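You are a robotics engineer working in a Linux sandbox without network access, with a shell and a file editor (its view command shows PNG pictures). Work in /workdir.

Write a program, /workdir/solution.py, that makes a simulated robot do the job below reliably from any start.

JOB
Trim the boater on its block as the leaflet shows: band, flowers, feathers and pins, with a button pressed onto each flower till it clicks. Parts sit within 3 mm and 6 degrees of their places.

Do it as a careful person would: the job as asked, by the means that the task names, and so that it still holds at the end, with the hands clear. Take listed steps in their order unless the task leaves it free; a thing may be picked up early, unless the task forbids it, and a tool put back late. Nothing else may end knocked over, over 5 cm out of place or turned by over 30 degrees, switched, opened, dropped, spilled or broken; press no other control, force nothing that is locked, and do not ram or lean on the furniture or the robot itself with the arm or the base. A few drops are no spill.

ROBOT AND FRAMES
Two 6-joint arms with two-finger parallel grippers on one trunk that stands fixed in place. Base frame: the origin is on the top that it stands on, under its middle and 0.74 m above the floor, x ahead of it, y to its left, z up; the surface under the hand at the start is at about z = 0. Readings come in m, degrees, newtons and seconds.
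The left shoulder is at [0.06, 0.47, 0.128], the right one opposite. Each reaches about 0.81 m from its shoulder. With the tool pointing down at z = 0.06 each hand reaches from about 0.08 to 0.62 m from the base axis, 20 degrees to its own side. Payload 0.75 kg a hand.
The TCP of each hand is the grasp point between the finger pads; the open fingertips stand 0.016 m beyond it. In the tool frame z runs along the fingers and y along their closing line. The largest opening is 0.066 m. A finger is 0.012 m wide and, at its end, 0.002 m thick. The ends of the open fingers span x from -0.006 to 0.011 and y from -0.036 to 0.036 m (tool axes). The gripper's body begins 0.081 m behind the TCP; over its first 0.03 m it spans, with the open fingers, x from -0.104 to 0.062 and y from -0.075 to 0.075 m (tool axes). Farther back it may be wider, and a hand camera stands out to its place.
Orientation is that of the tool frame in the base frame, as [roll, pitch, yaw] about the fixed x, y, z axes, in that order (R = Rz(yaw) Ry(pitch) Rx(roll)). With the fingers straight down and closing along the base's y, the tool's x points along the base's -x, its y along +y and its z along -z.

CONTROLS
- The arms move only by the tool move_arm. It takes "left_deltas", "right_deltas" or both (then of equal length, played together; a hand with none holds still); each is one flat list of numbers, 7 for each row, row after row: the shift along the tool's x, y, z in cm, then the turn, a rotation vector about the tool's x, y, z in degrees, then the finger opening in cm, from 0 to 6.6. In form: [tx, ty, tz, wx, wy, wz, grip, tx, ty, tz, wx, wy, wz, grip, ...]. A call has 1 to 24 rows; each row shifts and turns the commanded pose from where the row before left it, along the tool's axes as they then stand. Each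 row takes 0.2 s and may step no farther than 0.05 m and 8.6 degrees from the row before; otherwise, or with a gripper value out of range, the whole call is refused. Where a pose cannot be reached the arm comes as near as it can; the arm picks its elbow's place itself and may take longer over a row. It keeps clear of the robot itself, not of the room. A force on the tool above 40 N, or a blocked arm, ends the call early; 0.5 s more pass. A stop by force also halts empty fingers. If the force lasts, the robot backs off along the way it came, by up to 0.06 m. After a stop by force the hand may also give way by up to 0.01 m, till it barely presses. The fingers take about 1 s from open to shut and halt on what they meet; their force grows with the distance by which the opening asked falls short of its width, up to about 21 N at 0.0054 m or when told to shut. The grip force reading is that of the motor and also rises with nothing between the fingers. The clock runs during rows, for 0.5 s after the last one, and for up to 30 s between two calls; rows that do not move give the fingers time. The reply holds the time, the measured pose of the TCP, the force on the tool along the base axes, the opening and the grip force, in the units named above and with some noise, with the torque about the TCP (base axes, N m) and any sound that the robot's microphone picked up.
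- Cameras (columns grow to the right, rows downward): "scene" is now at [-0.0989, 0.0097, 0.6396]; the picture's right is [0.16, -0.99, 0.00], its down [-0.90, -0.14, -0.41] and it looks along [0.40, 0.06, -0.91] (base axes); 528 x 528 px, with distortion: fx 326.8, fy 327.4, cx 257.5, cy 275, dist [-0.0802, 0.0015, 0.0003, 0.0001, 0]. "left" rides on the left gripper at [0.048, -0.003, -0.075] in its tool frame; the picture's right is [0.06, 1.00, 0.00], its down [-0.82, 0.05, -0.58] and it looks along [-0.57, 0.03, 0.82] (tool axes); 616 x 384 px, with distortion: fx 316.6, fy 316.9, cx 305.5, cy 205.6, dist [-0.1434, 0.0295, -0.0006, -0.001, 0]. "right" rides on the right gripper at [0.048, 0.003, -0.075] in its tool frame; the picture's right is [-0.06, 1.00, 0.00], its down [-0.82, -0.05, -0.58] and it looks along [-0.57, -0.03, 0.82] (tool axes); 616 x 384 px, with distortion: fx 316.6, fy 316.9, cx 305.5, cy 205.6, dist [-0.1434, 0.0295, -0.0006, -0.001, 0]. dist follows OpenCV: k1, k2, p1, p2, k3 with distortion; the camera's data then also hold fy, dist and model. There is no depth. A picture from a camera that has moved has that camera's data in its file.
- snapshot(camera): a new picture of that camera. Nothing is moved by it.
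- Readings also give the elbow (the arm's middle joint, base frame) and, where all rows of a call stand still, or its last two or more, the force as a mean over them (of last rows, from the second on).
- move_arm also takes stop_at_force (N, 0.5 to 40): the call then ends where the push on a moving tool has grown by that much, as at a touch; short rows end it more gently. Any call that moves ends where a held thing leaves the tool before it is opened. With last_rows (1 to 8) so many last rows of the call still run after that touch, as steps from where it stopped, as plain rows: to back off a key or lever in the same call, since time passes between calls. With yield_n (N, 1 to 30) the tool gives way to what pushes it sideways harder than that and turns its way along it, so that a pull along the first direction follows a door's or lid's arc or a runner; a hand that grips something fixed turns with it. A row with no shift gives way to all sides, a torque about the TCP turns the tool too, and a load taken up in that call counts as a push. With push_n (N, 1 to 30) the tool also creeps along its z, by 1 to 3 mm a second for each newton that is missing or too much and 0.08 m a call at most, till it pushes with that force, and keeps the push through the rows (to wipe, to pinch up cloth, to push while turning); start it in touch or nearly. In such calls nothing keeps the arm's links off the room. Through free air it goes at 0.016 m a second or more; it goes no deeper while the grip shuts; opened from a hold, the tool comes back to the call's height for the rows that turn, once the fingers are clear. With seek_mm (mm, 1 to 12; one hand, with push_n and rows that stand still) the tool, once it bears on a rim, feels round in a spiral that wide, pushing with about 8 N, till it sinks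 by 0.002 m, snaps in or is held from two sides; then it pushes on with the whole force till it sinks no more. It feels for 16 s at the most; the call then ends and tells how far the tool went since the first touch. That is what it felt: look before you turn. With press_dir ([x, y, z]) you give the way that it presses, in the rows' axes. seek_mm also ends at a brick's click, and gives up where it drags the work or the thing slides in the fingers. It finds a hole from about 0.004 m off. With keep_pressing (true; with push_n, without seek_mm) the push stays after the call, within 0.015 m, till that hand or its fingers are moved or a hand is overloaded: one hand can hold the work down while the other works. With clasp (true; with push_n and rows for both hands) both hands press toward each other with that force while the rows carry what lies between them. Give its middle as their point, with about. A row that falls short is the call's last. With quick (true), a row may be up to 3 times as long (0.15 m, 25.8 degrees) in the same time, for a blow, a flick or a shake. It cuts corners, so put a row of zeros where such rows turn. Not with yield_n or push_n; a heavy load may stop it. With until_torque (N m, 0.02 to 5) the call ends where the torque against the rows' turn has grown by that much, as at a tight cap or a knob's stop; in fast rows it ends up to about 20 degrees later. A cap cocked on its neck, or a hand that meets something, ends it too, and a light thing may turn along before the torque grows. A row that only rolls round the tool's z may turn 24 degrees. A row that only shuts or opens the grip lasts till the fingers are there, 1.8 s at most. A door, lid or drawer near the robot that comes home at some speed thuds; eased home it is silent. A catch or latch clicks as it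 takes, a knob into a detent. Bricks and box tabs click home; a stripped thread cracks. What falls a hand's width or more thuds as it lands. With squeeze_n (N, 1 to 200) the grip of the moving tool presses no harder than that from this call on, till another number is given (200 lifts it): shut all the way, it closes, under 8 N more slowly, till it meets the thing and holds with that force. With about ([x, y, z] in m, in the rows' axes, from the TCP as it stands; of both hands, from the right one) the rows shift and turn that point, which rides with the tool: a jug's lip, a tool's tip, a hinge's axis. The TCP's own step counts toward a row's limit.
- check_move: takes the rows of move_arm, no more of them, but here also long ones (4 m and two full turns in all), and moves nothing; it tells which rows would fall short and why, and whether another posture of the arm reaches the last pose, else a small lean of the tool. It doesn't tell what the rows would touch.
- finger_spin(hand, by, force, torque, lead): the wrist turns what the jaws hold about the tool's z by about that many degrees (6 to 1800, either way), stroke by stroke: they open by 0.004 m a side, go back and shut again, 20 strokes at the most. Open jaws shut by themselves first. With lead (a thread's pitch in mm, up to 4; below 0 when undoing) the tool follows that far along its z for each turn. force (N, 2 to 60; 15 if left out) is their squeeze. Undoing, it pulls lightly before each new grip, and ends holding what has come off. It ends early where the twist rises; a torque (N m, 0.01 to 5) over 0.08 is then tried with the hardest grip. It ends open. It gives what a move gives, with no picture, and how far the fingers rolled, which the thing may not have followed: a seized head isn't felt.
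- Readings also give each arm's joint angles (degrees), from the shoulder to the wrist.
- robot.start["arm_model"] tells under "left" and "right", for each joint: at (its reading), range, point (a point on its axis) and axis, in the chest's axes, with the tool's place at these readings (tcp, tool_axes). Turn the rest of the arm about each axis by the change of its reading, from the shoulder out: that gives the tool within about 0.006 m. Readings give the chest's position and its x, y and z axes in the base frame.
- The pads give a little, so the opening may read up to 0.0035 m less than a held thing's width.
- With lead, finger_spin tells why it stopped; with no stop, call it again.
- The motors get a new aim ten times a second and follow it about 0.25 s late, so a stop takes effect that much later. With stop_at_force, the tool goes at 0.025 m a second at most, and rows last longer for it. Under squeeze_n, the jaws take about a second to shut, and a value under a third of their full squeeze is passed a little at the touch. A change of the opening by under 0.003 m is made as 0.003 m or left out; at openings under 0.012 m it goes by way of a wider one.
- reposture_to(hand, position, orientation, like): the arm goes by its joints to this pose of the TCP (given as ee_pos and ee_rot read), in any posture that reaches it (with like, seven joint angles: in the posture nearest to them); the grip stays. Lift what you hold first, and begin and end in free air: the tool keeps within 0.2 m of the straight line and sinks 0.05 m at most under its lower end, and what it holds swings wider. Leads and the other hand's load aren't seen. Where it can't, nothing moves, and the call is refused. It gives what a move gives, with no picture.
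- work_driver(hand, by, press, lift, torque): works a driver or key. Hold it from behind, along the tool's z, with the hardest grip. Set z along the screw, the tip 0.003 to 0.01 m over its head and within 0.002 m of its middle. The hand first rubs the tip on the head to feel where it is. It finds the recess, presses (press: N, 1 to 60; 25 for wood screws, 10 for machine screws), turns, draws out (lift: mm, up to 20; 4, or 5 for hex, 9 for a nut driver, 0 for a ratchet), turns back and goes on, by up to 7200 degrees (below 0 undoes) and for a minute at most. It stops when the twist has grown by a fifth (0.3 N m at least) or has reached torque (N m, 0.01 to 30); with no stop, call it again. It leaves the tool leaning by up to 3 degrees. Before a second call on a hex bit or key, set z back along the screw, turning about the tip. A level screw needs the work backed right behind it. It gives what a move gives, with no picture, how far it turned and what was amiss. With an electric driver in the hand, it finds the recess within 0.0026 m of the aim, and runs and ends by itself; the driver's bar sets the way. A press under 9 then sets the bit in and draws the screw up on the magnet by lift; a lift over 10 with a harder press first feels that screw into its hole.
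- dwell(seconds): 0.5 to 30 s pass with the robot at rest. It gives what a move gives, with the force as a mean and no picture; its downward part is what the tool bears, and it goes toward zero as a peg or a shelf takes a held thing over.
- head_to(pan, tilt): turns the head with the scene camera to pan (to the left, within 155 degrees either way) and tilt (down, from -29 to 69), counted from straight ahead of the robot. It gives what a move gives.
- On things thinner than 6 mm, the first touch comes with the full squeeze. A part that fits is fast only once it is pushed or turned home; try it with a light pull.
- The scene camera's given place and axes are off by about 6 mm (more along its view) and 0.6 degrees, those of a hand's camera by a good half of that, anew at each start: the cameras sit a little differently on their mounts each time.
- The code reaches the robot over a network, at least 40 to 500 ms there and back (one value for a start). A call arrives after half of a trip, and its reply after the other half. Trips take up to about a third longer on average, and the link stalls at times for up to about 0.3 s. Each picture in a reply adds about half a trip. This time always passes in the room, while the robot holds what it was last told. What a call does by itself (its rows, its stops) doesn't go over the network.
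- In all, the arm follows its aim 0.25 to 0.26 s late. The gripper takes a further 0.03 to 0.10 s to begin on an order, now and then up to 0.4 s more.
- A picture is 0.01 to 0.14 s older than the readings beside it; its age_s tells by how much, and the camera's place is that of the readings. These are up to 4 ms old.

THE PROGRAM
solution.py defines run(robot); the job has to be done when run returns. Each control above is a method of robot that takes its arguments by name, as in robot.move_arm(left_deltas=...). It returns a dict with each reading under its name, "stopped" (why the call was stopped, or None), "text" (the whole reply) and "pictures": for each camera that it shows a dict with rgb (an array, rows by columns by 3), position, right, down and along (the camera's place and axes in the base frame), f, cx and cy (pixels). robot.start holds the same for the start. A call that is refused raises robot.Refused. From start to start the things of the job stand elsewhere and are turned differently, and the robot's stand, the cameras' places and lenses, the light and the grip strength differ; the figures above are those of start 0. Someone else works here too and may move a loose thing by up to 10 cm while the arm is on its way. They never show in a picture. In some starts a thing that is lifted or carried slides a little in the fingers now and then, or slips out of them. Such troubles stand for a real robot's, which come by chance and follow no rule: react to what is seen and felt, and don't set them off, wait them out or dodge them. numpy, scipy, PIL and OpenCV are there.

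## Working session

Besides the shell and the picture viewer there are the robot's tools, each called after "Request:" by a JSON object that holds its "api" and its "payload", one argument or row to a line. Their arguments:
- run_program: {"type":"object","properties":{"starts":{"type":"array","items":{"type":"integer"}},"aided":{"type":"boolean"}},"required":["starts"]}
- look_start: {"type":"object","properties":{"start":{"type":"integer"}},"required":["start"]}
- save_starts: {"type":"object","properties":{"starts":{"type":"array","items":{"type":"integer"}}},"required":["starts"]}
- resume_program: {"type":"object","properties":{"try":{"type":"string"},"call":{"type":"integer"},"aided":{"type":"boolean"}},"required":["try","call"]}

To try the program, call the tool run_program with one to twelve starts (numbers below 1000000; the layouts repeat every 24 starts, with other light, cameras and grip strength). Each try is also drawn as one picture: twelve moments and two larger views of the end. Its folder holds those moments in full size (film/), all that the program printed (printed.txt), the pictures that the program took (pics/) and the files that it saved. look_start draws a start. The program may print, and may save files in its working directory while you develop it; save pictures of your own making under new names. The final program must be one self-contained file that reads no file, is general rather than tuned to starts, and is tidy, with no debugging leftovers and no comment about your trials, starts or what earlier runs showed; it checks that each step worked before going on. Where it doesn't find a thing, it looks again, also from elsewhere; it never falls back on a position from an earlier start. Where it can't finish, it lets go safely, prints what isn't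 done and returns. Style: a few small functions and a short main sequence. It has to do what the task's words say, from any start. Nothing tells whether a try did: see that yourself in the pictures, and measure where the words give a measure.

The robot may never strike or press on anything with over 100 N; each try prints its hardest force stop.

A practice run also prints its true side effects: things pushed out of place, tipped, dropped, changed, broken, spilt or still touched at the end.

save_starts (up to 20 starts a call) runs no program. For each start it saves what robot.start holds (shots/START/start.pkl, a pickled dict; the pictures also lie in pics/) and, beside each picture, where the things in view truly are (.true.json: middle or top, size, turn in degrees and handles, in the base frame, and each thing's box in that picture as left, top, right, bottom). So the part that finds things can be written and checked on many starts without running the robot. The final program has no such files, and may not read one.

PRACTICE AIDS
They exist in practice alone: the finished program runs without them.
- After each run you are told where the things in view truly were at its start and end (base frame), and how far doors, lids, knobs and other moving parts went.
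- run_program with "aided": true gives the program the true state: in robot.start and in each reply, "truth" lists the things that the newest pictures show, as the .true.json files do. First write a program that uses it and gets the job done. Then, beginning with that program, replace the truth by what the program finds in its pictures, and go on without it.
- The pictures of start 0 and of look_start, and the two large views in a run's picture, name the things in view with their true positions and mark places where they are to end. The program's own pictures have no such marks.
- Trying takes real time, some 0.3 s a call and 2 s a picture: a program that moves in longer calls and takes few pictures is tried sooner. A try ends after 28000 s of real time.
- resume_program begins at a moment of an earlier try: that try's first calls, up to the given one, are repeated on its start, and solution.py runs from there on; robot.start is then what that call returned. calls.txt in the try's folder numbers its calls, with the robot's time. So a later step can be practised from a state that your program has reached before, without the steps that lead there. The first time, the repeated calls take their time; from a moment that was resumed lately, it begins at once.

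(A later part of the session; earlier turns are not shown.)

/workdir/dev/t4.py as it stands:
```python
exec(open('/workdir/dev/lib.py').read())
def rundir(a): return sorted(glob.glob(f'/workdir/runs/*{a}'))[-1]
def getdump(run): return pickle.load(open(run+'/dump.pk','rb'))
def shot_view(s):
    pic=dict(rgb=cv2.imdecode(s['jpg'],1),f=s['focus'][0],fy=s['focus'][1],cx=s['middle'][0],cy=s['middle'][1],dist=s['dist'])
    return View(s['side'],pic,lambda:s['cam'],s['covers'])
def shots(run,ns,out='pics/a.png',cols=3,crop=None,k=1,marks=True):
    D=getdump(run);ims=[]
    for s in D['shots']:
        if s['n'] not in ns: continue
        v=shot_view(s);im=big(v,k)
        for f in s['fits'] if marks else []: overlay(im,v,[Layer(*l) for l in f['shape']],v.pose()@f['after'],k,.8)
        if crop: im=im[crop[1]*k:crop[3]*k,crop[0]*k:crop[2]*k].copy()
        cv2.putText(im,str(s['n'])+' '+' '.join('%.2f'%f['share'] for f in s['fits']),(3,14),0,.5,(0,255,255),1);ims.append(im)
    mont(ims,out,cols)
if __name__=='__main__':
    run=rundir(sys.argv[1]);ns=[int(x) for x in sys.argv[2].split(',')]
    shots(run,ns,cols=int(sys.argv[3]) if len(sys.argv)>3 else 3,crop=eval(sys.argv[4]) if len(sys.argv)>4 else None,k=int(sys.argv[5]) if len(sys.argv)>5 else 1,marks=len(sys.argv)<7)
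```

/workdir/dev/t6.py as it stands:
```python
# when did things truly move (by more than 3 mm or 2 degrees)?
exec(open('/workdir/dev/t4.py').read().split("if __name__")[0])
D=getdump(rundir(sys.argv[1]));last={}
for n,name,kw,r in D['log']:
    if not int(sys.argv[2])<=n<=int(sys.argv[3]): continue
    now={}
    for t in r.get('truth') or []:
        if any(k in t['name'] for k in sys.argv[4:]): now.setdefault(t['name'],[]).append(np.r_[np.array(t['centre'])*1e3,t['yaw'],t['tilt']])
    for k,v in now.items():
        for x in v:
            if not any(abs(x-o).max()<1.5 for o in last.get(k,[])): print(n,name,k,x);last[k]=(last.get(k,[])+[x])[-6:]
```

Request:
{"api": "run_program", "payload": {
  "starts": [59,61,50,58],
  "aided": true
}}

```text
start 59: the program ran to its end; ended at 850 s after 498 calls; force stops 5, the hardest at 55 N; side effects: none; picture: runs/026_start59/film.png
truly, at the start (base frame, m): navy hat band middle [0.102, 0.274, 0.013], turned -138.0 degrees; green feather middle [0.377, 0.338, 0.07], turned -89.0 degrees; pearl hat pin middle [0.377, 0.238, 0.038], turned -89.0 degrees; purple feather middle [0.378, 0.288, 0.07], turned -89.0 degrees; pearl hat pin middle [0.377, 0.188, 0.038], turned -89.0 degrees; red felt flower middle [0.145, -0.322, 0.006], turned 37.0 degrees; yellow felt flower middle [0.195, -0.182, 0.006], turned -157.0 degrees; pink felt flower middle [0.327, -0.263, 0.006], turned -76.0 degrees; blue felt flower middle [0.344, -0.346, 0.006], turned 23.0 degrees; gilt press button middle [0.318, -0.169, 0.007], turned 140.0 degrees; gilt press button middle [0.413, -0.305, 0.007], turned -137.0 degrees; gilt press button middle [0.408, -0.252, 0.007], turned 12.0 degrees; gilt press button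 middle [0.406, -0.421, 0.007], turned -116.0 degrees; plain boater middle [0.292, -0.03, 0.055], turned -90.0 degrees; leaflet middle [0.548, -0.206, 0.133], turned -91.0 degrees; feather holder middle [0.376, 0.263, 0.014], turned -89.0 degrees
truly, at the end (base frame, m): navy hat band middle [0.293, -0.035, 0.038], turned -85.0 degrees; green feather middle [0.377, 0.338, 0.07], turned -89.0 degrees; pearl hat pin middle [0.377, 0.238, 0.038], turned -89.0 degrees; purple feather middle [0.378, 0.288, 0.07], turned -89.0 degrees; pearl hat pin middle [0.377, 0.188, 0.038], turned -89.0 degrees; red felt flower middle [0.229, 0.056, 0.031], turned 91.0 degrees; yellow felt flower middle [0.195, 0.0, 0.031], turned -148.0 degrees; pink felt flower middle [0.197, -0.068, 0.031], turned 33.0 degrees; blue felt flower middle [0.235, -0.122, 0.031], turned 120.0 degrees; gilt press button middle [0.212, -0.092, 0.034], turned -156.0 degrees; gilt press button middle [0.229, 0.056, 0.044], turned -121.0 degrees; gilt press button middle [0.195, 0.001, 0.044], turned 80.0 degrees; gilt press button middle [0.198, -0.068, 0.044], turned -5.0 degrees; long brim piece middle [0.29, -0.52, 0.012], turned 0.0 degrees; short brim piece middle [0.29, -0.44, 0.012], turned 90.0 degrees; short brim piece middle [0.29, -0.6, 0.012], turned 90.0 degrees
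[469] the blue flower's button is not where it was; trying again
[492] the right arm was stopped: stopped in row 4 (right hand): the force on the tool passed its limit at 40 N (the readings are from after the stop); the commanded pose is now the measured one; trying again
[493] the right arm was stopped: stopped in row 4 (right hand): the force on the tool passed its limit at 54 N (the readings are from after the stop); the commanded pose is now the measured one; trying again
[494] the right arm was stopped: stopped in row 4 (right hand): the force on the tool passed its limit at 55 N (the readings are from after the stop); the commanded pose is now the measured one; trying again
[495] the right arm was stopped: stopped in row 4 (right hand): the force on the tool passed its limit at 47 N (the readings are from after the stop); the commanded pose is now the measured one; trying again
[495] the right arm cannot get there; trying again
[496] the right arm was stopped: stopped in row 4 (right hand): the force on the tool passed its limit at 48 N (the readings are from after the stop); the commanded pose is now the measured one; trying again
[496] the right arm cannot get there; trying again
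[497] Not done: blue flower's button, band, first pin, second pin, green feather, purple feather
[498] hat yaw 2 | bba 1,-1,0 y3 t0 | rfl 1,1,0 y-1 t0 | yfl -0,0,0 y0 t0 | pfl -1,1,0 y1 t0 | bfl 0,-1,0 y28 t0 BAD | rbu 1,1,0 y0 t0 | ybu -0,1,0 y0 t0 | pbu 0,1,0 y0 t0 | bbu -23,29,-10 y0 t86 BAD
[498] calls 498 pictures 110 time 849.9 cpu 79

start 61: the program ran to its end; ended at 896 s after 516 calls; force stops 0; side effects: none; picture: runs/026_start61/film.png
truly, at the start (base frame, m): navy hat band middle [0.127, 0.245, 0.013], turned -68.0 degrees; green feather middle [0.356, 0.308, 0.07], turned -86.0 degrees; pearl hat pin middle [0.362, 0.208, 0.038], turned -86.0 degrees; purple feather middle [0.36, 0.258, 0.07], turned -86.0 degrees; pearl hat pin middle [0.366, 0.158, 0.038], turned -86.0 degrees; red felt flower middle [0.124, -0.158, 0.006], turned -173.0 degrees; yellow felt flower middle [0.234, -0.344, 0.006], turned -90.0 degrees; pink felt flower middle [0.188, -0.242, 0.006], turned 76.0 degrees; blue felt flower middle [0.052, -0.208, 0.006], turned 177.0 degrees; gilt press button middle [0.448, -0.001, 0.007], turned 110.0 degrees; gilt press button middle [0.392, -0.255, 0.007], turned -157.0 degrees; gilt press button middle [0.143, -0.36, 0.007], turned -22.0 degrees; gilt press button middle [0.296, -0.373, 0.007], turned -1.0 degrees; plain boater middle [0.292, -0.03, 0.055], turned -90.0 degrees; feather holder middle [0.36, 0.233, 0.014], turned -86.0 degrees; leaflet middle [0.526, 0.26, 0.133], turned 90.0 degrees
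truly, at the end (base frame, m): navy hat band middle [0.292, -0.034, 0.038], turned -91.0 degrees; green feather middle [0.356, 0.308, 0.07], turned -86.0 degrees; pearl hat pin middle [0.362, 0.208, 0.038], turned -86.0 degrees; purple feather middle [0.36, 0.258, 0.07], turned -86.0 degrees; pearl hat pin middle [0.366, 0.158, 0.038], turned -86.0 degrees; red felt flower middle [0.231, 0.058, 0.031], turned 89.0 degrees; yellow felt flower middle [0.195, 0.004, 0.031], turned -90.0 degrees; pink felt flower middle [0.197, -0.065, 0.031], turned 151.0 degrees; blue felt flower middle [0.232, -0.118, 0.031], turned 151.0 degrees; gilt press button middle [0.448, -0.001, 0.007], turned 110.0 degrees; gilt press button middle [0.23, 0.058, 0.044], turned -153.0 degrees; gilt press button middle [0.196, -0.065, 0.044], turned 170.0 degrees; gilt press button middle [0.196, 0.004, 0.044], turned 66.0 degrees; long brim piece middle [0.29, -0.52, 0.012], turned 0.0 degrees; short brim piece middle [0.29, -0.44, 0.012], turned 90.0 degrees; short brim piece middle [0.29, -0.6, 0.012], turned 90.0 degrees
[418] the blue flower's button is not where it was; trying again
[444] the blue flower's button is not where it was; trying again
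[475] the blue flower's button is not where it was; trying again
[504] the right arm cannot get there; trying again
[509] the right arm cannot get there; trying again
[510] the right arm cannot get there; trying again
[511] the right arm cannot get there; trying again
[511] the right arm cannot get there; trying again
[515] Not done: blue flower's button, band, first pin, second pin, green feather, purple feather
[516] hat yaw 1 | bba -0,-1,0 y-2 t0 | rfl 1,1,0 y-2 t0 | yfl -1,1,0 y-1 t0 | pfl 0,1,0 y0 t0 | bfl -1,1,0 y0 t0 | rbu 0,1,0 y0 t0 | ybu 0,1,0 y0 t0 | pbu -1,1,0 y0 t0
[516] calls 516 pictures 130 time 895.4 cpu 101

start 50: the program ran to its end; ended at 980 s after 596 calls; force stops 0; side effects: ht feather0 is still touched; picture: runs/026_start50/film.png
truly, at the start (base frame, m): navy hat band middle [0.177, 0.261, 0.013], turned 152.0 degrees; green feather middle [0.371, 0.372, 0.07], turned -90.0 degrees; pearl hat pin middle [0.369, 0.272, 0.038], turned -90.0 degrees; purple feather middle [0.371, 0.322, 0.07], turned -90.0 degrees; pearl hat pin middle [0.369, 0.222, 0.038], turned -90.0 degrees; red felt flower middle [0.392, -0.208, 0.006], turned 31.0 degrees; yellow felt flower middle [0.112, -0.025, 0.006], turned 85.0 degrees; pink felt flower middle [0.358, -0.319, 0.006], turned 143.0 degrees; blue felt flower middle [0.128, -0.324, 0.006], turned -169.0 degrees; gilt press button middle [0.169, -0.073, 0.007], turned -86.0 degrees; gilt press button middle [0.406, -0.385, 0.007], turned -164.0 degrees; gilt press button middle [0.218, -0.248, 0.007], turned -99.0 degrees; gilt press button middle [0.283, -0.32, 0.007], turned 110.0 degrees; plain boater middle [0.292, -0.03, 0.055], turned -90.0 degrees; feather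 holder middle [0.369, 0.297, 0.014], turned -90.0 degrees; leaflet middle [0.526, 0.26, 0.133], turned 90.0 degrees
truly, at the end (base frame, m): navy hat band middle [0.292, -0.034, 0.038], turned -91.0 degrees; green feather middle [0.179, 0.482, 0.233], turned -1.0 degrees; pearl hat pin middle [0.312, 0.065, 0.061], turned -122.0 degrees; purple feather middle [0.369, 0.322, 0.07], turned -90.0 degrees; pearl hat pin middle [0.275, 0.066, 0.061], turned -95.0 degrees; red felt flower middle [0.231, 0.059, 0.031], turned 90.0 degrees; yellow felt flower middle [0.196, 0.004, 0.031], turned 30.0 degrees; pink felt flower middle [0.196, -0.064, 0.031], turned -90.0 degrees; blue felt flower middle [0.23, -0.119, 0.031], turned -30.0 degrees; gilt press button middle [0.195, -0.064, 0.044], turned -83.0 degrees; gilt press button middle [0.23, -0.118, 0.044], turned -60.0 degrees; gilt press button middle [0.196, 0.005, 0.044], turned -61.0 degrees; gilt press button middle [0.232, 0.059, 0.044], turned 105.0 degrees; long brim piece middle [0.29, -0.52, 0.012], turned 0.0 degrees; short brim piece middle [0.29, -0.44, 0.012], turned 90.0 degrees; short brim piece middle [0.29, -0.6, 0.012], turned 90.0 degrees
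[23] the band is not where it was; trying again
[346] the fingers missed the pink flower's button; trying again
[556] the right hand does not see the green feather; trying again
[561] the right hand does not see the green feather; trying again
[566] the right hand does not see the green feather; trying again
[571] the right hand does not see the green feather; trying again
[576] the right hand does not see the green feather; trying again
[581] the right hand does not see the green feather; trying again
[586] the right hand does not see the green feather; trying again
[591] the right hand does not see the green feather; trying again
[595] Not done: green feather, purple feather, first pin, second pin
[596] hat yaw -1 | bba 0,-1,0 y0 t0 | rfl -2,-0,0 y1 t0 | yfl -1,-2,0 y1 t0 | pfl 0,-1,0 y1 t0 | bfl 0,-2,0 y1 t0 | rbu -1,-0,0 y0 t0 | ybu -1,-1,0 y0 t0 | pbu -1,-1,0 y0 t0 | bbu 0,-1,0 y0 t0 | fpi -1,0,-0 y0 t0 | spi 0,1,-0 y0 t0 | gfe -92,606,140 y0 t56 BAD
[596] calls 596 pictures 133 time 980.0 cpu 91

start 58: the program ran to its end; ended at 726 s after 240 calls; force stops 0; side effects: none; picture: runs/026_start58/film.png
truly, at the start (base frame, m): navy hat band middle [0.308, 0.282, 0.013], turned 93.0 degrees; green feather middle [0.432, 0.385, 0.07], turned -90.0 degrees; pearl hat pin middle [0.43, 0.285, 0.038], turned -90.0 degrees; purple feather middle [0.432, 0.335, 0.07], turned -90.0 degrees; pearl hat pin middle [0.43, 0.235, 0.038], turned -90.0 degrees; red felt flower middle [0.167, -0.116, 0.006], turned 0.0 degrees; yellow felt flower middle [0.199, -0.275, 0.006], turned -161.0 degrees; pink felt flower middle [0.431, -0.189, 0.006], turned 13.0 degrees; blue felt flower middle [0.404, -0.279, 0.006], turned -47.0 degrees; gilt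 press button middle [0.248, -0.213, 0.007], turned 77.0 degrees; gilt press button middle [0.41, -0.126, 0.007], turned -71.0 degrees; gilt press button middle [0.296, -0.25, 0.007], turned 126.0 degrees; gilt press button middle [0.066, -0.047, 0.007], turned -31.0 degrees; plain boater middle [0.342, 0.02, 0.055], turned -90.0 degrees; leaflet middle [0.597, -0.131, 0.133], turned -89.0 degrees; feather holder middle [0.43, 0.31, 0.014], turned -90.0 degrees
truly, at the end (base frame, m): navy hat band middle [0.308, 0.282, 0.013], turned 93.0 degrees; green feather middle [0.432, 0.385, 0.07], turned -90.0 degrees; pearl hat pin middle [0.43, 0.285, 0.038], turned -90.0 degrees; purple feather middle [0.432, 0.335, 0.07], turned -90.0 degrees; pearl hat pin middle [0.43, 0.235, 0.038], turned -90.0 degrees; red felt flower middle [0.167, -0.116, 0.006], turned 0.0 degrees; yellow felt flower middle [0.199, -0.275, 0.006], turned -161.0 degrees; pink felt flower middle [0.431, -0.189, 0.006], turned 13.0 degrees; blue felt flower middle [0.404, -0.279, 0.006], turned -47.0 degrees; gilt press button middle [0.248, -0.213, 0.007], turned 77.0 degrees; gilt press button middle [0.41, -0.126, 0.007], turned -71.0 degrees; gilt press button middle [0.296, -0.25, 0.007], turned 126.0 degrees; gilt press button middle [0.066, -0.047, 0.007], turned -31.0 degrees; long brim piece middle [0.34, -0.47, 0.012], turned 0.0 degrees; short brim piece middle [0.34, -0.55, 0.012], turned 90.0 degrees; short brim piece middle [0.34, -0.39, 0.012], turned 90.0 degrees
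[22] the band is not where it was; trying again
[27] the band is not where it was; trying again
[66] the band is not where it was; trying again
[85] the band is not where it was; trying again
[121] the band is not where it was; trying again
[159] the band is not where it was; trying again
[182] the band is not where it was; trying again
  return _methods._mean(a, axis=axis, dtype=dtype,
  ret = um.true_divide(
[238] the band is not where it was; trying again
[239] Not done: band, red flower, yellow flower, pink flower, blue flower, red flower's button, yellow flower's button, pink flower's button, blue flower's button, first pin, second pin, green feather, purple feather
[240] hat yaw 0
[240] calls 240 pictures 88 time 725.1 cpu 169
```

```bash
cd /workdir && awk '/GRIP blue flower.s/{p=1} p' runs/026_start59/log.txt | cut -c1-210; python3 dev/t6.py 026_start59 440 500 button blue band boater | tail -20
```

```text
[417] GRIP blue flower's button right 3 11.7
[422]    first r 1.00(1.2) 0.65(4.2) blue flower's button [ 322.3 -168.3   -0. ] yaw -6.5 tilt 0.0 TRUE [ 318. -169.    7.] 140.0 0
[422] GRIP blue flower's button right 4 14.0
[424]    first r 1.00(1.1) 0.66(0.1) blue flower's button [ 322.2 -168.2   -0. ] yaw -47.3 tilt 0.0 TRUE [ 318. -169.    7.] 140.0 0
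[424] GRIP blue flower's button right 3 11.9
[426]    glance r 1.00(0.1) 0.69(1.2) 0.41(0.6) blue flower's button [ 322.2 -168.    -0.1] yaw -46.5 tilt 0.0 TRUE [ 318. -169.    7.] 140.0 0
[430]    descend left -0.9 [ 0.9 -0.3  0.4  0.   0.5  0.1] [-2.6, -3.0, 2.9]
[431]  closed 16.9 [ 0.5 -0.   0.9 -0.  -0.5  0.1]
[434]    hold r 0.91(0.5) 0.33(0.0) 0.78(3.9) blue flower's button [ 334.1 -214.7   54.9] yaw 103.8 tilt 0.5 TRUE [ 330. -212.   59.] 140.0 1 | in hand [-2.8  0.3  3.  -0.  -0.5  0.1] w16.9
[436]    hold r 0.88(1.2) 0.85(0.7) 0.96(0.7) 0.72(2.2) blue flower's button [ 238.2 -120.8   78.3] yaw 121.6 tilt 1.3 TRUE [ 233. -119.   85.] 158.0 1 | in hand [-1.2 -0.3  1.7 -0.  -0.4  0.1] w16.9
[439]    descend left 1.7 [-0.9  0.2 -1.5 -0.3  0.1 -0.1] [0.1, 0.2, 3.2]
[440]    hold r 0.96(0.6) 0.89(0.2) 0.90(0.1) 0.70(2.3) blue flower's button [ 236.9 -122.8   57.8] yaw 121.5 tilt 0.9 TRUE [ 231. -119.   64.] 158.0 1 | in hand [-3.4 -0.5  2.5 -0.  -0.3  0.1] w16.9
[444]    descend left 1.0 [-0.2  0.  -1.2  0.  -0.4  0.3] [-1.0, -0.4, 0.4]
[445]    hold r 0.92(0.2) 0.88(0.1) 0.84(0.1) 0.44(0.0) 0.59(2.8) blue flower's button [ 235.8 -123.3   50.5] yaw 121.0 tilt 0.3 TRUE [ 230. -117.   55.] 157.0 1 | in hand [-5.3  1.   3.7 -0.  -0.2  0.1] w16.9
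[455]    descend left -1.7 [ 0.2  1.2  2.1  0.5  2.  -1.1] [-4.1, 6.1, 13.8]
[456]    hold r 1.00(0.3) 0.92(0.5) 0.31(0.0) 0.55(0.0) 0.67(5.1) blue flower's button [ 236.8 -121.6   32.1] yaw 121.6 tilt 3.0 TRUE [ 227. -112.   45.] 154.0 53 | in hand [-7.6 -0.1 -0.7 -0.1 -0.1  0.1] w16.0
[461]    rest 0.97(0.8) 0.73(1.4) 0.37(0.0) 0.40(0.0) blue flower's button [ 236.3 -120.    36.2] yaw 1.0 tilt 0.5 TRUE [212. -92.  34.] -156.0 86 off [ 0.  0.  0.  0. -0. -0.]
[461]  let go hat [292. -31.  55.] -88.0 0 band [293. -35.  38.] -85.0 0
[463]    rest 1.00(0.7) 0.23(0.0) blue flower's button [ 235.7 -120.2   36.2] yaw 0.8 tilt 0.5 TRUE [212. -92.  34.] -156.0 86 off [ 0. -0.  0.  0. -0.  0.]
[465]    rest 1.00(0.1) 0.22(0.0) blue flower's button [ 235.5 -119.9   36.2] yaw 0.7 tilt 0.5 TRUE [212. -92.  34.] -156.0 86 off [ 0.  0.  0.  0.  0. -0.]
[469]    rest 0.97(1.1) 0.27(0.0) blue flower's button [ 235.9 -119.7   36.1] yaw 0.9 tilt 0.4 TRUE [212. -92.  34.] -156.0 86 off [-0. -0.  0.  0. -0. -0.]
[469] PRINT the blue flower's button is not where it was; trying again
[473] survey hath(295,-30) holh(377,265) eas0(626,263) eas1(449,-206) eas2(447,-698) blub?
[475] survey hath(294,-29) holh(378,266) eas0(627,262) eas1(449,-206) eas2(446,-699) blub?
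[477] survey hath(294,-29) holh(378,265) eas0(627,263) eas1(448,-206) eas2(446,-699) blub?
[479] survey hath(294,-29) holh(377,266) eas0(627,263) eas1(448,-206) eas2(446,-699) blub?
[482] survey hath(294,-29) holh(377,266) eas0(627,263) eas1(448,-206) eas2(446,-699) blub?
[484] survey hath(294,-29) holh(377,266) eas0(627,263) eas1(448,-206) eas2(446,-699) blub?
[486] survey hath(294,-29) holh(377,266) eas0(627,263) eas1(448,-206) eas2(446,-699) blub?
[488] survey hath(294,-29) holh(377,266) eas0(627,263) eas1(448,-206) eas2(446,-699) blub(524,-210)
[488] GRIP blue flower's button right 0 20.2
[492]   !! move_arm stopped in row 4 (right hand): the force on the tool passed its limit at 40 N (the reading
[492] PRINT the right arm was stopped: stopped in row 4 (right hand): the force on the tool passed its limit at 40 N (the readings are from after the stop); the commanded pose is now the measured one; trying ag
[492] GRIP blue flower's button right 0 18.8
[493]   !! move_arm stopped in row 4 (right hand): the force on the tool passed its limit at 54 N (the reading
[493] PRINT the right arm was stopped: stopped in row 4 (right hand): the force on the tool passed its limit at 54 N (the readings are from after the stop); the commanded pose is now the measured one; trying ag
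[493] GRIP blue flower's button right 0 22.0
[494]   !! move_arm stopped in row 4 (right hand): the force on the tool passed its limit at 55 N (the reading
[494] PRINT the right arm was stopped: stopped in row 4 (right hand): the force on the tool passed its limit at 55 N (the readings are from after the stop); the commanded pose is now the measured one; trying ag
[494] GRIP blue flower's button right 0 22.6
[495]   !! move_arm stopped in row 4 (right hand): the force on the tool passed its limit at 47 N (the reading
[495] PRINT the right arm was stopped: stopped in row 4 (right hand): the force on the tool passed its limit at 47 N (the readings are from after the stop); the commanded pose is now the measured one; trying ag
[495] GRIP blue flower's button right 0 23.5
[495] PRINT the right arm cannot get there; trying again
[495] GRIP blue flower's button right 0 20.7
[496]   !! move_arm stopped in row 4 (right hand): the force on the tool passed its limit at 48 N (the reading
[496] PRINT the right arm was stopped: stopped in row 4 (right hand): the force on the tool passed its limit at 48 N (the readings are from after the stop); the commanded pose is now the measured one; trying ag
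[496] GRIP blue flower's button right 0 23.4
[496] PRINT the right arm cannot get there; trying again
[497] PRINT Not done: blue flower's button, band, first pin, second pin, green feather, purple feather
[498] PRINT hat yaw 2 | bba 1,-1,0 y3 t0 | rfl 1,1,0 y-1 t0 | yfl -0,0,0 y0 t0 | pfl -1,1,0 y1 t0 | bfl 0,-1,0 y28 t0 BAD | rbu 1,1,0 y0 t0 | ybu -0,1,0 y0 t0 | pbu 0,1,0 y0 t0 | bbu -23,29,-10 y0 t86 BAD
[498] PRINT calls 498 pictures 110 time 849.9 cpu 79
447 move_arm gilt press button [ 230. -113.   51.  155.    8.]
448 move_arm gilt press button [ 229. -111.   49.  148.   27.]
449 move_arm gilt press button [ 228. -110.   47.  149.   41.]
450 move_arm gilt press button [ 228. -110.   45.  152.   49.]
450 move_arm gilt press button [ 230.   58.   44. -122.    0.]
450 move_arm gilt press button [195.   3.  44.  78.   0.]
450 move_arm gilt press button [196. -66.  44.  -6.   0.]
452 move_arm gilt press button [ 227. -111.   45.  152.   51.]
455 move_arm gilt press button [ 227. -112.   45.  154.   53.]
457 move_arm blue felt flower [ 233. -121.   29.  101.    1.]
457 move_arm gilt press button [ 228. -113.   44.  158.   58.]
458 move_arm blue felt flower [ 233. -121.   29.  109.    4.]
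458 move_arm gilt press button [ 212.  -91.   33. -157.   86.]
458 move_arm gilt press button [ 230.   57.   44. -122.    0.]
458 move_arm gilt press button [196.   2.  44.  79.   0.]
458 move_arm gilt press button [197. -67.  44.  -5.   0.]
459 move_arm navy hat band [292. -36.  38. -88.   0.]
459 move_arm blue felt flower [ 235. -122.   30.  119.    1.]
459 move_arm plain boater [293. -31.  55. -88.   0.]
460 move_arm navy hat band [293. -35.  38. -85.   0.]
```

```bash
cd /workdir && python3 dev/t4.py 026_start59 422,426,434,436,440,445 3 "(208,60,408,230)" 3; cp pics/a.png pics/b.png; python3 dev/t4.py 026_start59 422,426,434,436,440,445 3 "(208,60,408,230)" 3 no; python3 -c "
import cv2,numpy as np
cv2.imwrite('pics/a.png',cv2.resize(np.vstack([cv2.imread('pics/b.png'),cv2.imread('pics/a.png')]),None,fx=.75,fy=.75,interpolation=cv2.INTER_AREA))"
```

```text
(no output)
```

View /workdir/pics/a.png

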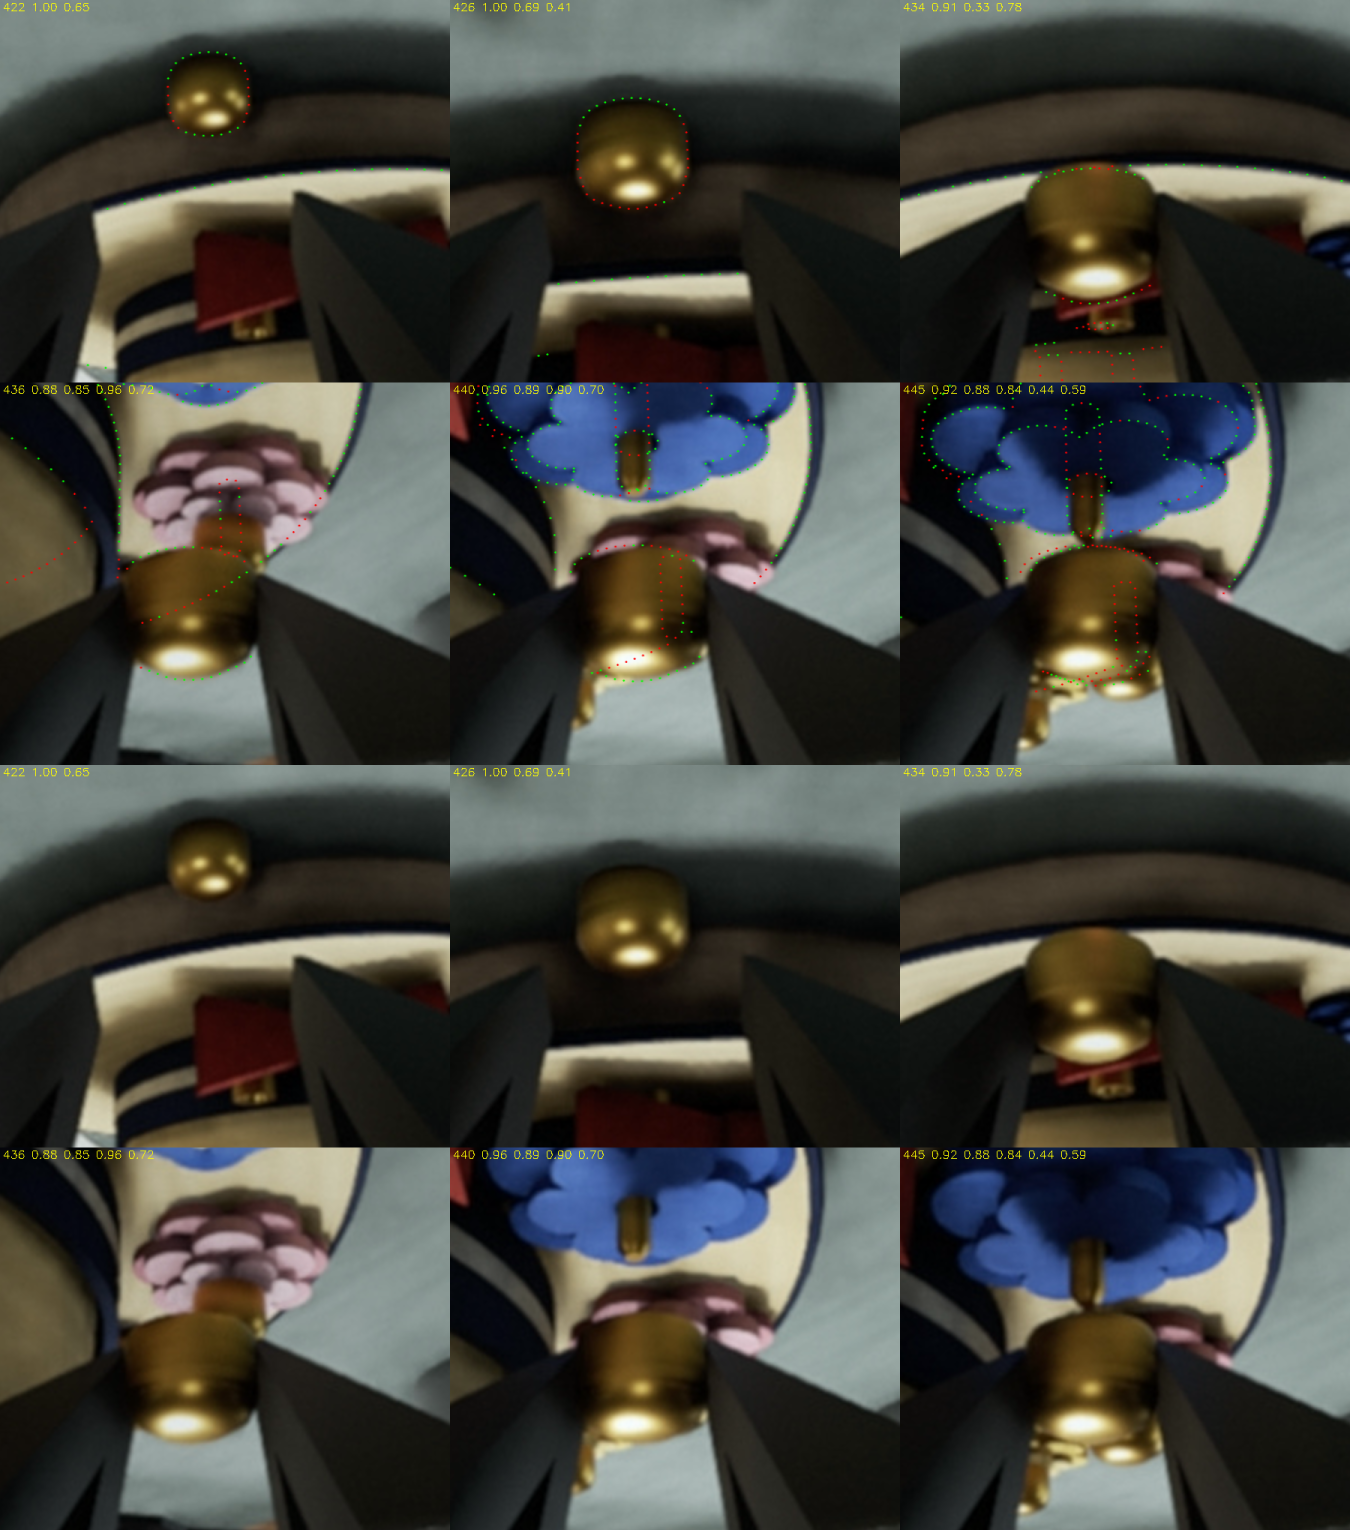

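```bash
cd /workdir && sed -n 4,12p runs/026_start50/log.txt | cut -c1-200; grep -n -B8 -A6 "fingers missed" runs/026_start50/log.txt | cut -c1-200;  awk '/GRIP green/{p=1} p' runs/026_start50/log.txt | head -22 | cut -c1-200; echo; awk '/GRIP blue flower.s/{p=1} p' runs/026_start61/log.txt | cut -c1-150 | grep -v "blub?"; echo; head -14 runs/026_start58/log.txt | cut -c1-220
```

```text
[20] survey hath(288,-29) holh(364,299) eas0(620,263) eas1(441,-699) eas2(443,-245) banb(175,260) redf(389,-207) yelf(107,-24) pinf(356,-319) bluf(125,-325) redb(278,-318) yelb(214,-248) pinb(164,-74)
[20] GRIP band left 2 5.4
[23] PRINT the band is not where it was; trying again
[27] survey hath(287,-29) holh(363,300) eas0(620,263) eas1(439,-699) eas2(442,-244) banb(93,258) redf(389,-207) yelf(107,-24) pinf(355,-319) bluf(124,-325) redb(278,-318) yelb(212,-248) pinb(162,-72) 
[27] GRIP band left 2 2.8
[30]    first l 0.00(0.0) 0.93(2.1) band [ 94.  257.8  -0. ] yaw 155.4 tilt 0.0 TRUE [ 95. 259.  13.] 156.0 0
[30] GRIP band left 2 2.6
[32]    glance l 0.00(0.0) 0.90(0.2) band [ 94.1 257.9  -0. ] yaw 155.4 tilt 0.1 TRUE [ 95. 259.  13.] 156.0 0
[37]    descend left 0.5 [ 0.1  0.3 -0.5 -0.3  0.1 -0.1] [1.1, -0.9, 0.4]
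137-[330]    descend left 0.2 [ 0.3  0.5 -0.2  0.  -0.   0.4] [0.7, 0.7, 3.4]
138-[333]   !! move_arm heard: snap
139-[334]  pressed
140-[334] GRIP pink flower's button right 2 16.2
141-[337]    first r 1.00(0.3) 0.61(0.7) pink flower's button [163.4 -73.   -0. ] yaw -20.5 tilt 0.0 TRUE [169. -73.   7.] -86.0 0
142-[337] GRIP pink flower's button right 2 17.0
143-[339]    glance r 0.95(0.3) 0.85(0.4) 0.60(0.5) pink flower's button [163.7 -72.6  -0.1] yaw -14.1 tilt 0.0 TRUE [169. -73.   7.] -86.0 0
144-[343]    descend left 5.4 [ 2.5  5.3 -7.7 -0.2 -0.3  1.1] [-4.3, -4.2, 2.6]
145:[346] PRINT the fingers missed the pink flower's button; trying again
146-[347] GRIP pink flower's button right 3 13.8
147-[349]    first r 1.00(0.8) 0.53(0.8) pink flower's button [163.6 -72.   -0.1] yaw -6.7 tilt 0.0 TRUE [169. -73.   7.] -86.0 0
148-[349] GRIP pink flower's button right 4 13.2
149-[351]    glance r 1.00(0.1) 0.00(0.0) 0.91(1.6) 0.70(0.7) pink flower's button [163.9 -71.5  -0.2] yaw -1.7 tilt 0.0 TRUE [169. -73.   7.] -86.0 0
150-[356]    descend left -1.0 [ 0.4  0.6  0.9  0.2  0.8 -0. ] [0.3, -2.3, 0.8]
151-[357]  closed 16.2 [ 0.3  0.   1.1  0.3 -0.9 -0.1]
[534] GRIP green feather left 3 10.2
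[539]    first l 0.92(0.7) 1.00(0.7) 0.73(1.3) green feather [364.9 374.7  27.4] yaw -85.8 tilt 2.5 TRUE [371. 372.  70.] -90.0 0
[539] GRIP green feather left 3 8.9
[541]    glance l 0.79(0.1) 0.85(0.9) 0.38(1.6) green feather [364.7 374.4  27.2] yaw -85.2 tilt 2.5 TRUE [371. 372.  70.] -90.0 0
[544]    descend left -0.0 [ 0.4 -0.3 -0.5 -0.1  0.1  0.1] [2.1, 1.8, 3.2]
[545]  closed 3.2 [ 0.4  0.8  1.4  0.6 -0.  -0.2]
[548]    hold l 0.91(0.5) 0.80(0.2) 0.53(0.0) 0.96(17.6) green feather [361.3 388.3  92.1] yaw -85.5 tilt 7.7 TRUE [368. 370. 127.] -84.0 1 | in hand [-14.9  -1.3   9.8  -0.2   9.9  -1.2] w3.2
[548]  meeting 19 5.4 [250. -60. 170.] -90.00000000000001
[553]    hold l 0.00(0.0) 0.00(0.0) 0.97(0.8) green feather [252.5 -58.7 168.8] yaw -89.3 tilt 2.1 TRUE [257. -70. 204.] -88.0 7 | in hand [-15.3  -1.1  10.5  -0.    7.9  -0.6] w3.2
[556]    glance r 0.00(0.0) 0.00(0.0) 0.25(0.0) green feather [251.5 -59.8 169.6] yaw -89.4 tilt 2.1 TRUE [257. -72. 205.] -88.0 8
[556] PRINT the right hand does not see the green feather; trying again
[557]  meeting 19 4.6 [250. -60. 170.] -90.00000000000001
[559]    hold l 0.00(0.0) 0.00(0.0) 0.94(0.3) green feather [248.9 -61.1 171. ] yaw -89.6 tilt 1.5 TRUE [254. -74. 205.] -88.0 6 | in hand [-15.   -1.1  10.5   0.1   6.5  -0.3] w3.2
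[561]    glance r 0.00(0.0) 0.00(0.0) 0.37(0.0) green feather [248.9 -61.6 171.4] yaw -89.6 tilt 1.6 TRUE [254. -74. 206.] -88.0 6
[561] PRINT the right hand does not see the green feather; trying again
[562]  meeting 19 4.5 [250. -60. 170.] -90.00000000000001
[564]    hold l 0.00(0.0) 0.00(0.0) 0.88(1.3) green feather [249.  -58.8 169.9] yaw -88.9 tilt 1.8 TRUE [254. -74. 204.] -89.0 4 | in hand [-16.2  -1.1  11.2   0.1   4.7   1. ] w3.2
[566]    glance r 0.00(0.0) 0.00(0.0) 0.38(0.0) green feather [249.  -59.  170.2] yaw -88.8 tilt 1.8 TRUE [255. -74. 204.] -89.0 4
[566] PRINT the right hand does not see the green feather; trying again
[567]  meeting 19 4.5 [250. -60. 170.] -90.00000000000001
[569]    hold l 0.00(0.0) 0.00(0.0) 0.90(2.7) green feather [248.5 -63.6 169.5] yaw -89.0 tilt 5.2 TRUE [254. -77. 203.] -90.0 2 | in hand [-13.5  -1.   11.1   0.1  -0.3   2.3] w3.2
[571]    glance r 0.00(0.0) 0.00(0.0) 0.30(0.0) green feather [248.7 -63.9 169.7] yaw -89.0 tilt 5.3 TRUE [254. -77. 203.] -90.0 2

[415] GRIP blue flower's button left 3 18.3
[418] PRINT the blue flower's button is not where it was; trying again
[436] survey hath(293,-30) holh(363,234) eas0(627,167) eas1(451,-256) eas2(432,-695) blub(476,-56)
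[436] GRIP blue flower's button left 3 38.8
[442]    first l 1.00(0.9) 0.54(12.9) blue flower's button [469.4 -45.3  -0. ] yaw -24.4 tilt 0.0 TRUE [448.  -1.   7.] 110.0 0
[442] GRIP blue flower's button left 4 33.0
[444] PRINT the blue flower's button is not where it was; trying again
[470] survey hath(293,-30) holh(363,233) eas0(627,167) eas1(451,-256) eas2(431,-695) blub(334,-440)
[470] GRIP blue flower's button right 0 12.7
[475] PRINT the blue flower's button is not where it was; trying again
[500] survey hath(293,-30) holh(362,234) eas0(627,167) eas1(451,-256) eas2(431,-695) blub(450,-2)
[500] GRIP blue flower's button right 1 21.2
[504] PRINT the right arm cannot get there; trying again
[504] GRIP blue flower's button right 5 26.2
[509]    first r 0.95(0.9) 0.83(0.9) blue flower's button [449.4  -1.3  -0. ] yaw 3.1 tilt 0.0 TRUE [448.  -1.   7.] 110.0 0
[509] GRIP blue flower's button right 1 25.4
[509] PRINT the right arm cannot get there; trying again
[510] GRIP blue flower's button right 1 23.0
[510] PRINT the right arm cannot get there; trying again
[511] GRIP blue flower's button right 1 22.8
[511] PRINT the right arm cannot get there; trying again
[511] GRIP blue flower's button right 1 25.8
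[511] PRINT the right arm cannot get there; trying again
[515] PRINT Not done: blue flower's button, band, first pin, second pin, green feather, purple feather
[516] PRINT hat yaw 1 | bba -0,-1,0 y-2 t0 | rfl 1,1,0 y-2 t0 | yfl -1,1,0 y-1 t0 | pfl 0,1,0 y0 t0 | bfl -1,1,0 y0 t0 | rbu 0,1,0 y0 t0 | ybu 0,1,0 y
[516] PRINT calls 516 pictures 130 time 895.4 cpu 101

[4] survey hath(341,20) holh? eas0(491,-649) eas1(498,-130) eas2(417,315) banb(322,275) redf(166,-115) yelf(199,-274) pinf(455,-193) bluf(404,-276) redb(66,-48) yelb(250,-212) pinb(408,-122) blub(298,-250)
[11] calibrated right ['0.75 0.94', '0.74 0.94', '0.71 0.96'] [-0.4 -0.1 -0.2  2.1 -0.6  1.1 -0.6 -1.4 -2.   2.9  3.3 -4.2  0.  -0.2  0.3]
[18] calibrated left ['0.99 0.94', '0.72 0.93', '0.92 0.96'] [-0.1  0.1  0.   1.3  1.7 -1.6  3.2 -1.3 -1.6  2.   1.7 -4.2 -0.2  0.1 -0.2]
[20] survey hath(341,21) holh? eas0(493,-647) eas1(498,-129) eas2(417,315) banb(321,275) redf(166,-115) yelf(200,-274) pinf(455,-193) bluf(405,-275) redb(66,-48) yelb(250,-212) pinb(408,-122) blub(300,-248)
[20] GRIP band left 2 3.5
[22] PRINT the band is not where it was; trying again
[25] survey hath(341,21) holh? eas0(494,-645) eas1(498,-128) eas2(417,315) banb(320,-438) redf(167,-115) yelf(200,-274) pinf(454,-193) bluf(406,-275) redb(66,-48) yelb(252,-212) pinb(408,-120) blub(300,-248)
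[25] GRIP band right 17 9.6
[27] PRINT the band is not where it was; trying again
[30] survey hath(340,21) holh(-66,-299) eas0(494,-645) eas1(497,-128) eas2(417,315) banb? redf(166,-115) yelf(212,-273) pinf(454,-190) bluf(406,-274) redb(64,-48) yelb(250,-212) pinb(408,-122) blub(300,-248)
[32] survey hath(341,22) holh? eas0(493,-645) eas1(498,-127) eas2(417,315) banb? redf(167,-114) yelf(200,-272) pinf(-58,525) bluf(405,-275) redb(66,-46) yelb(410,-120) pinb(300,-248) blub(250,-210)
[34] survey hath(340,22) holh? eas0(493,-644) eas1(497,-127) eas2(417,315) banb? redf(166,-114) yelf(207,-272) pinf(453,-190) bluf(404,-274) redb(66,-46) yelb(408,-120) pinb(248,-210) blub(336,190)
[36] survey hath(340,23) holh? eas0(492,-643) eas1(497,-127) eas2(417,315) banb? redf(166,-114) yelf(209,-272) pinf(453,-191) bluf(404,-274) redb(66,-46) yelb(408,-120) pinb(250,-210) blub(300,-248)
[39] survey hath(340,23) holh? eas0(492,-643) eas1(497,-127) eas2(417,315) banb? redf(166,-114) yelf(209,-272) pinf(453,-191) bluf(404,-274) redb(66,-46) yelb(408,-120) pinb(250,-210) blub(300,-248)
```

```bash
cd /workdir && python3 dev/t4.py 026_start50 539,541,548,553 4 "(228,0,388,300)" 2; cp pics/a.png pics/b.png; python3 dev/t4.py 026_start50 539,541,548,553 4 "(228,0,388,300)" 2 no; python3 -c "
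import cv2,numpy as np
cv2.imwrite('pics/b.png',np.vstack([cv2.imread('pics/b.png'),cv2.imread('pics/a.png')]))"; python3 dev/t4.py 026_start58 20,22,8,18 2 "(0,0,616,528)" 1
```

```text
(no output)
```

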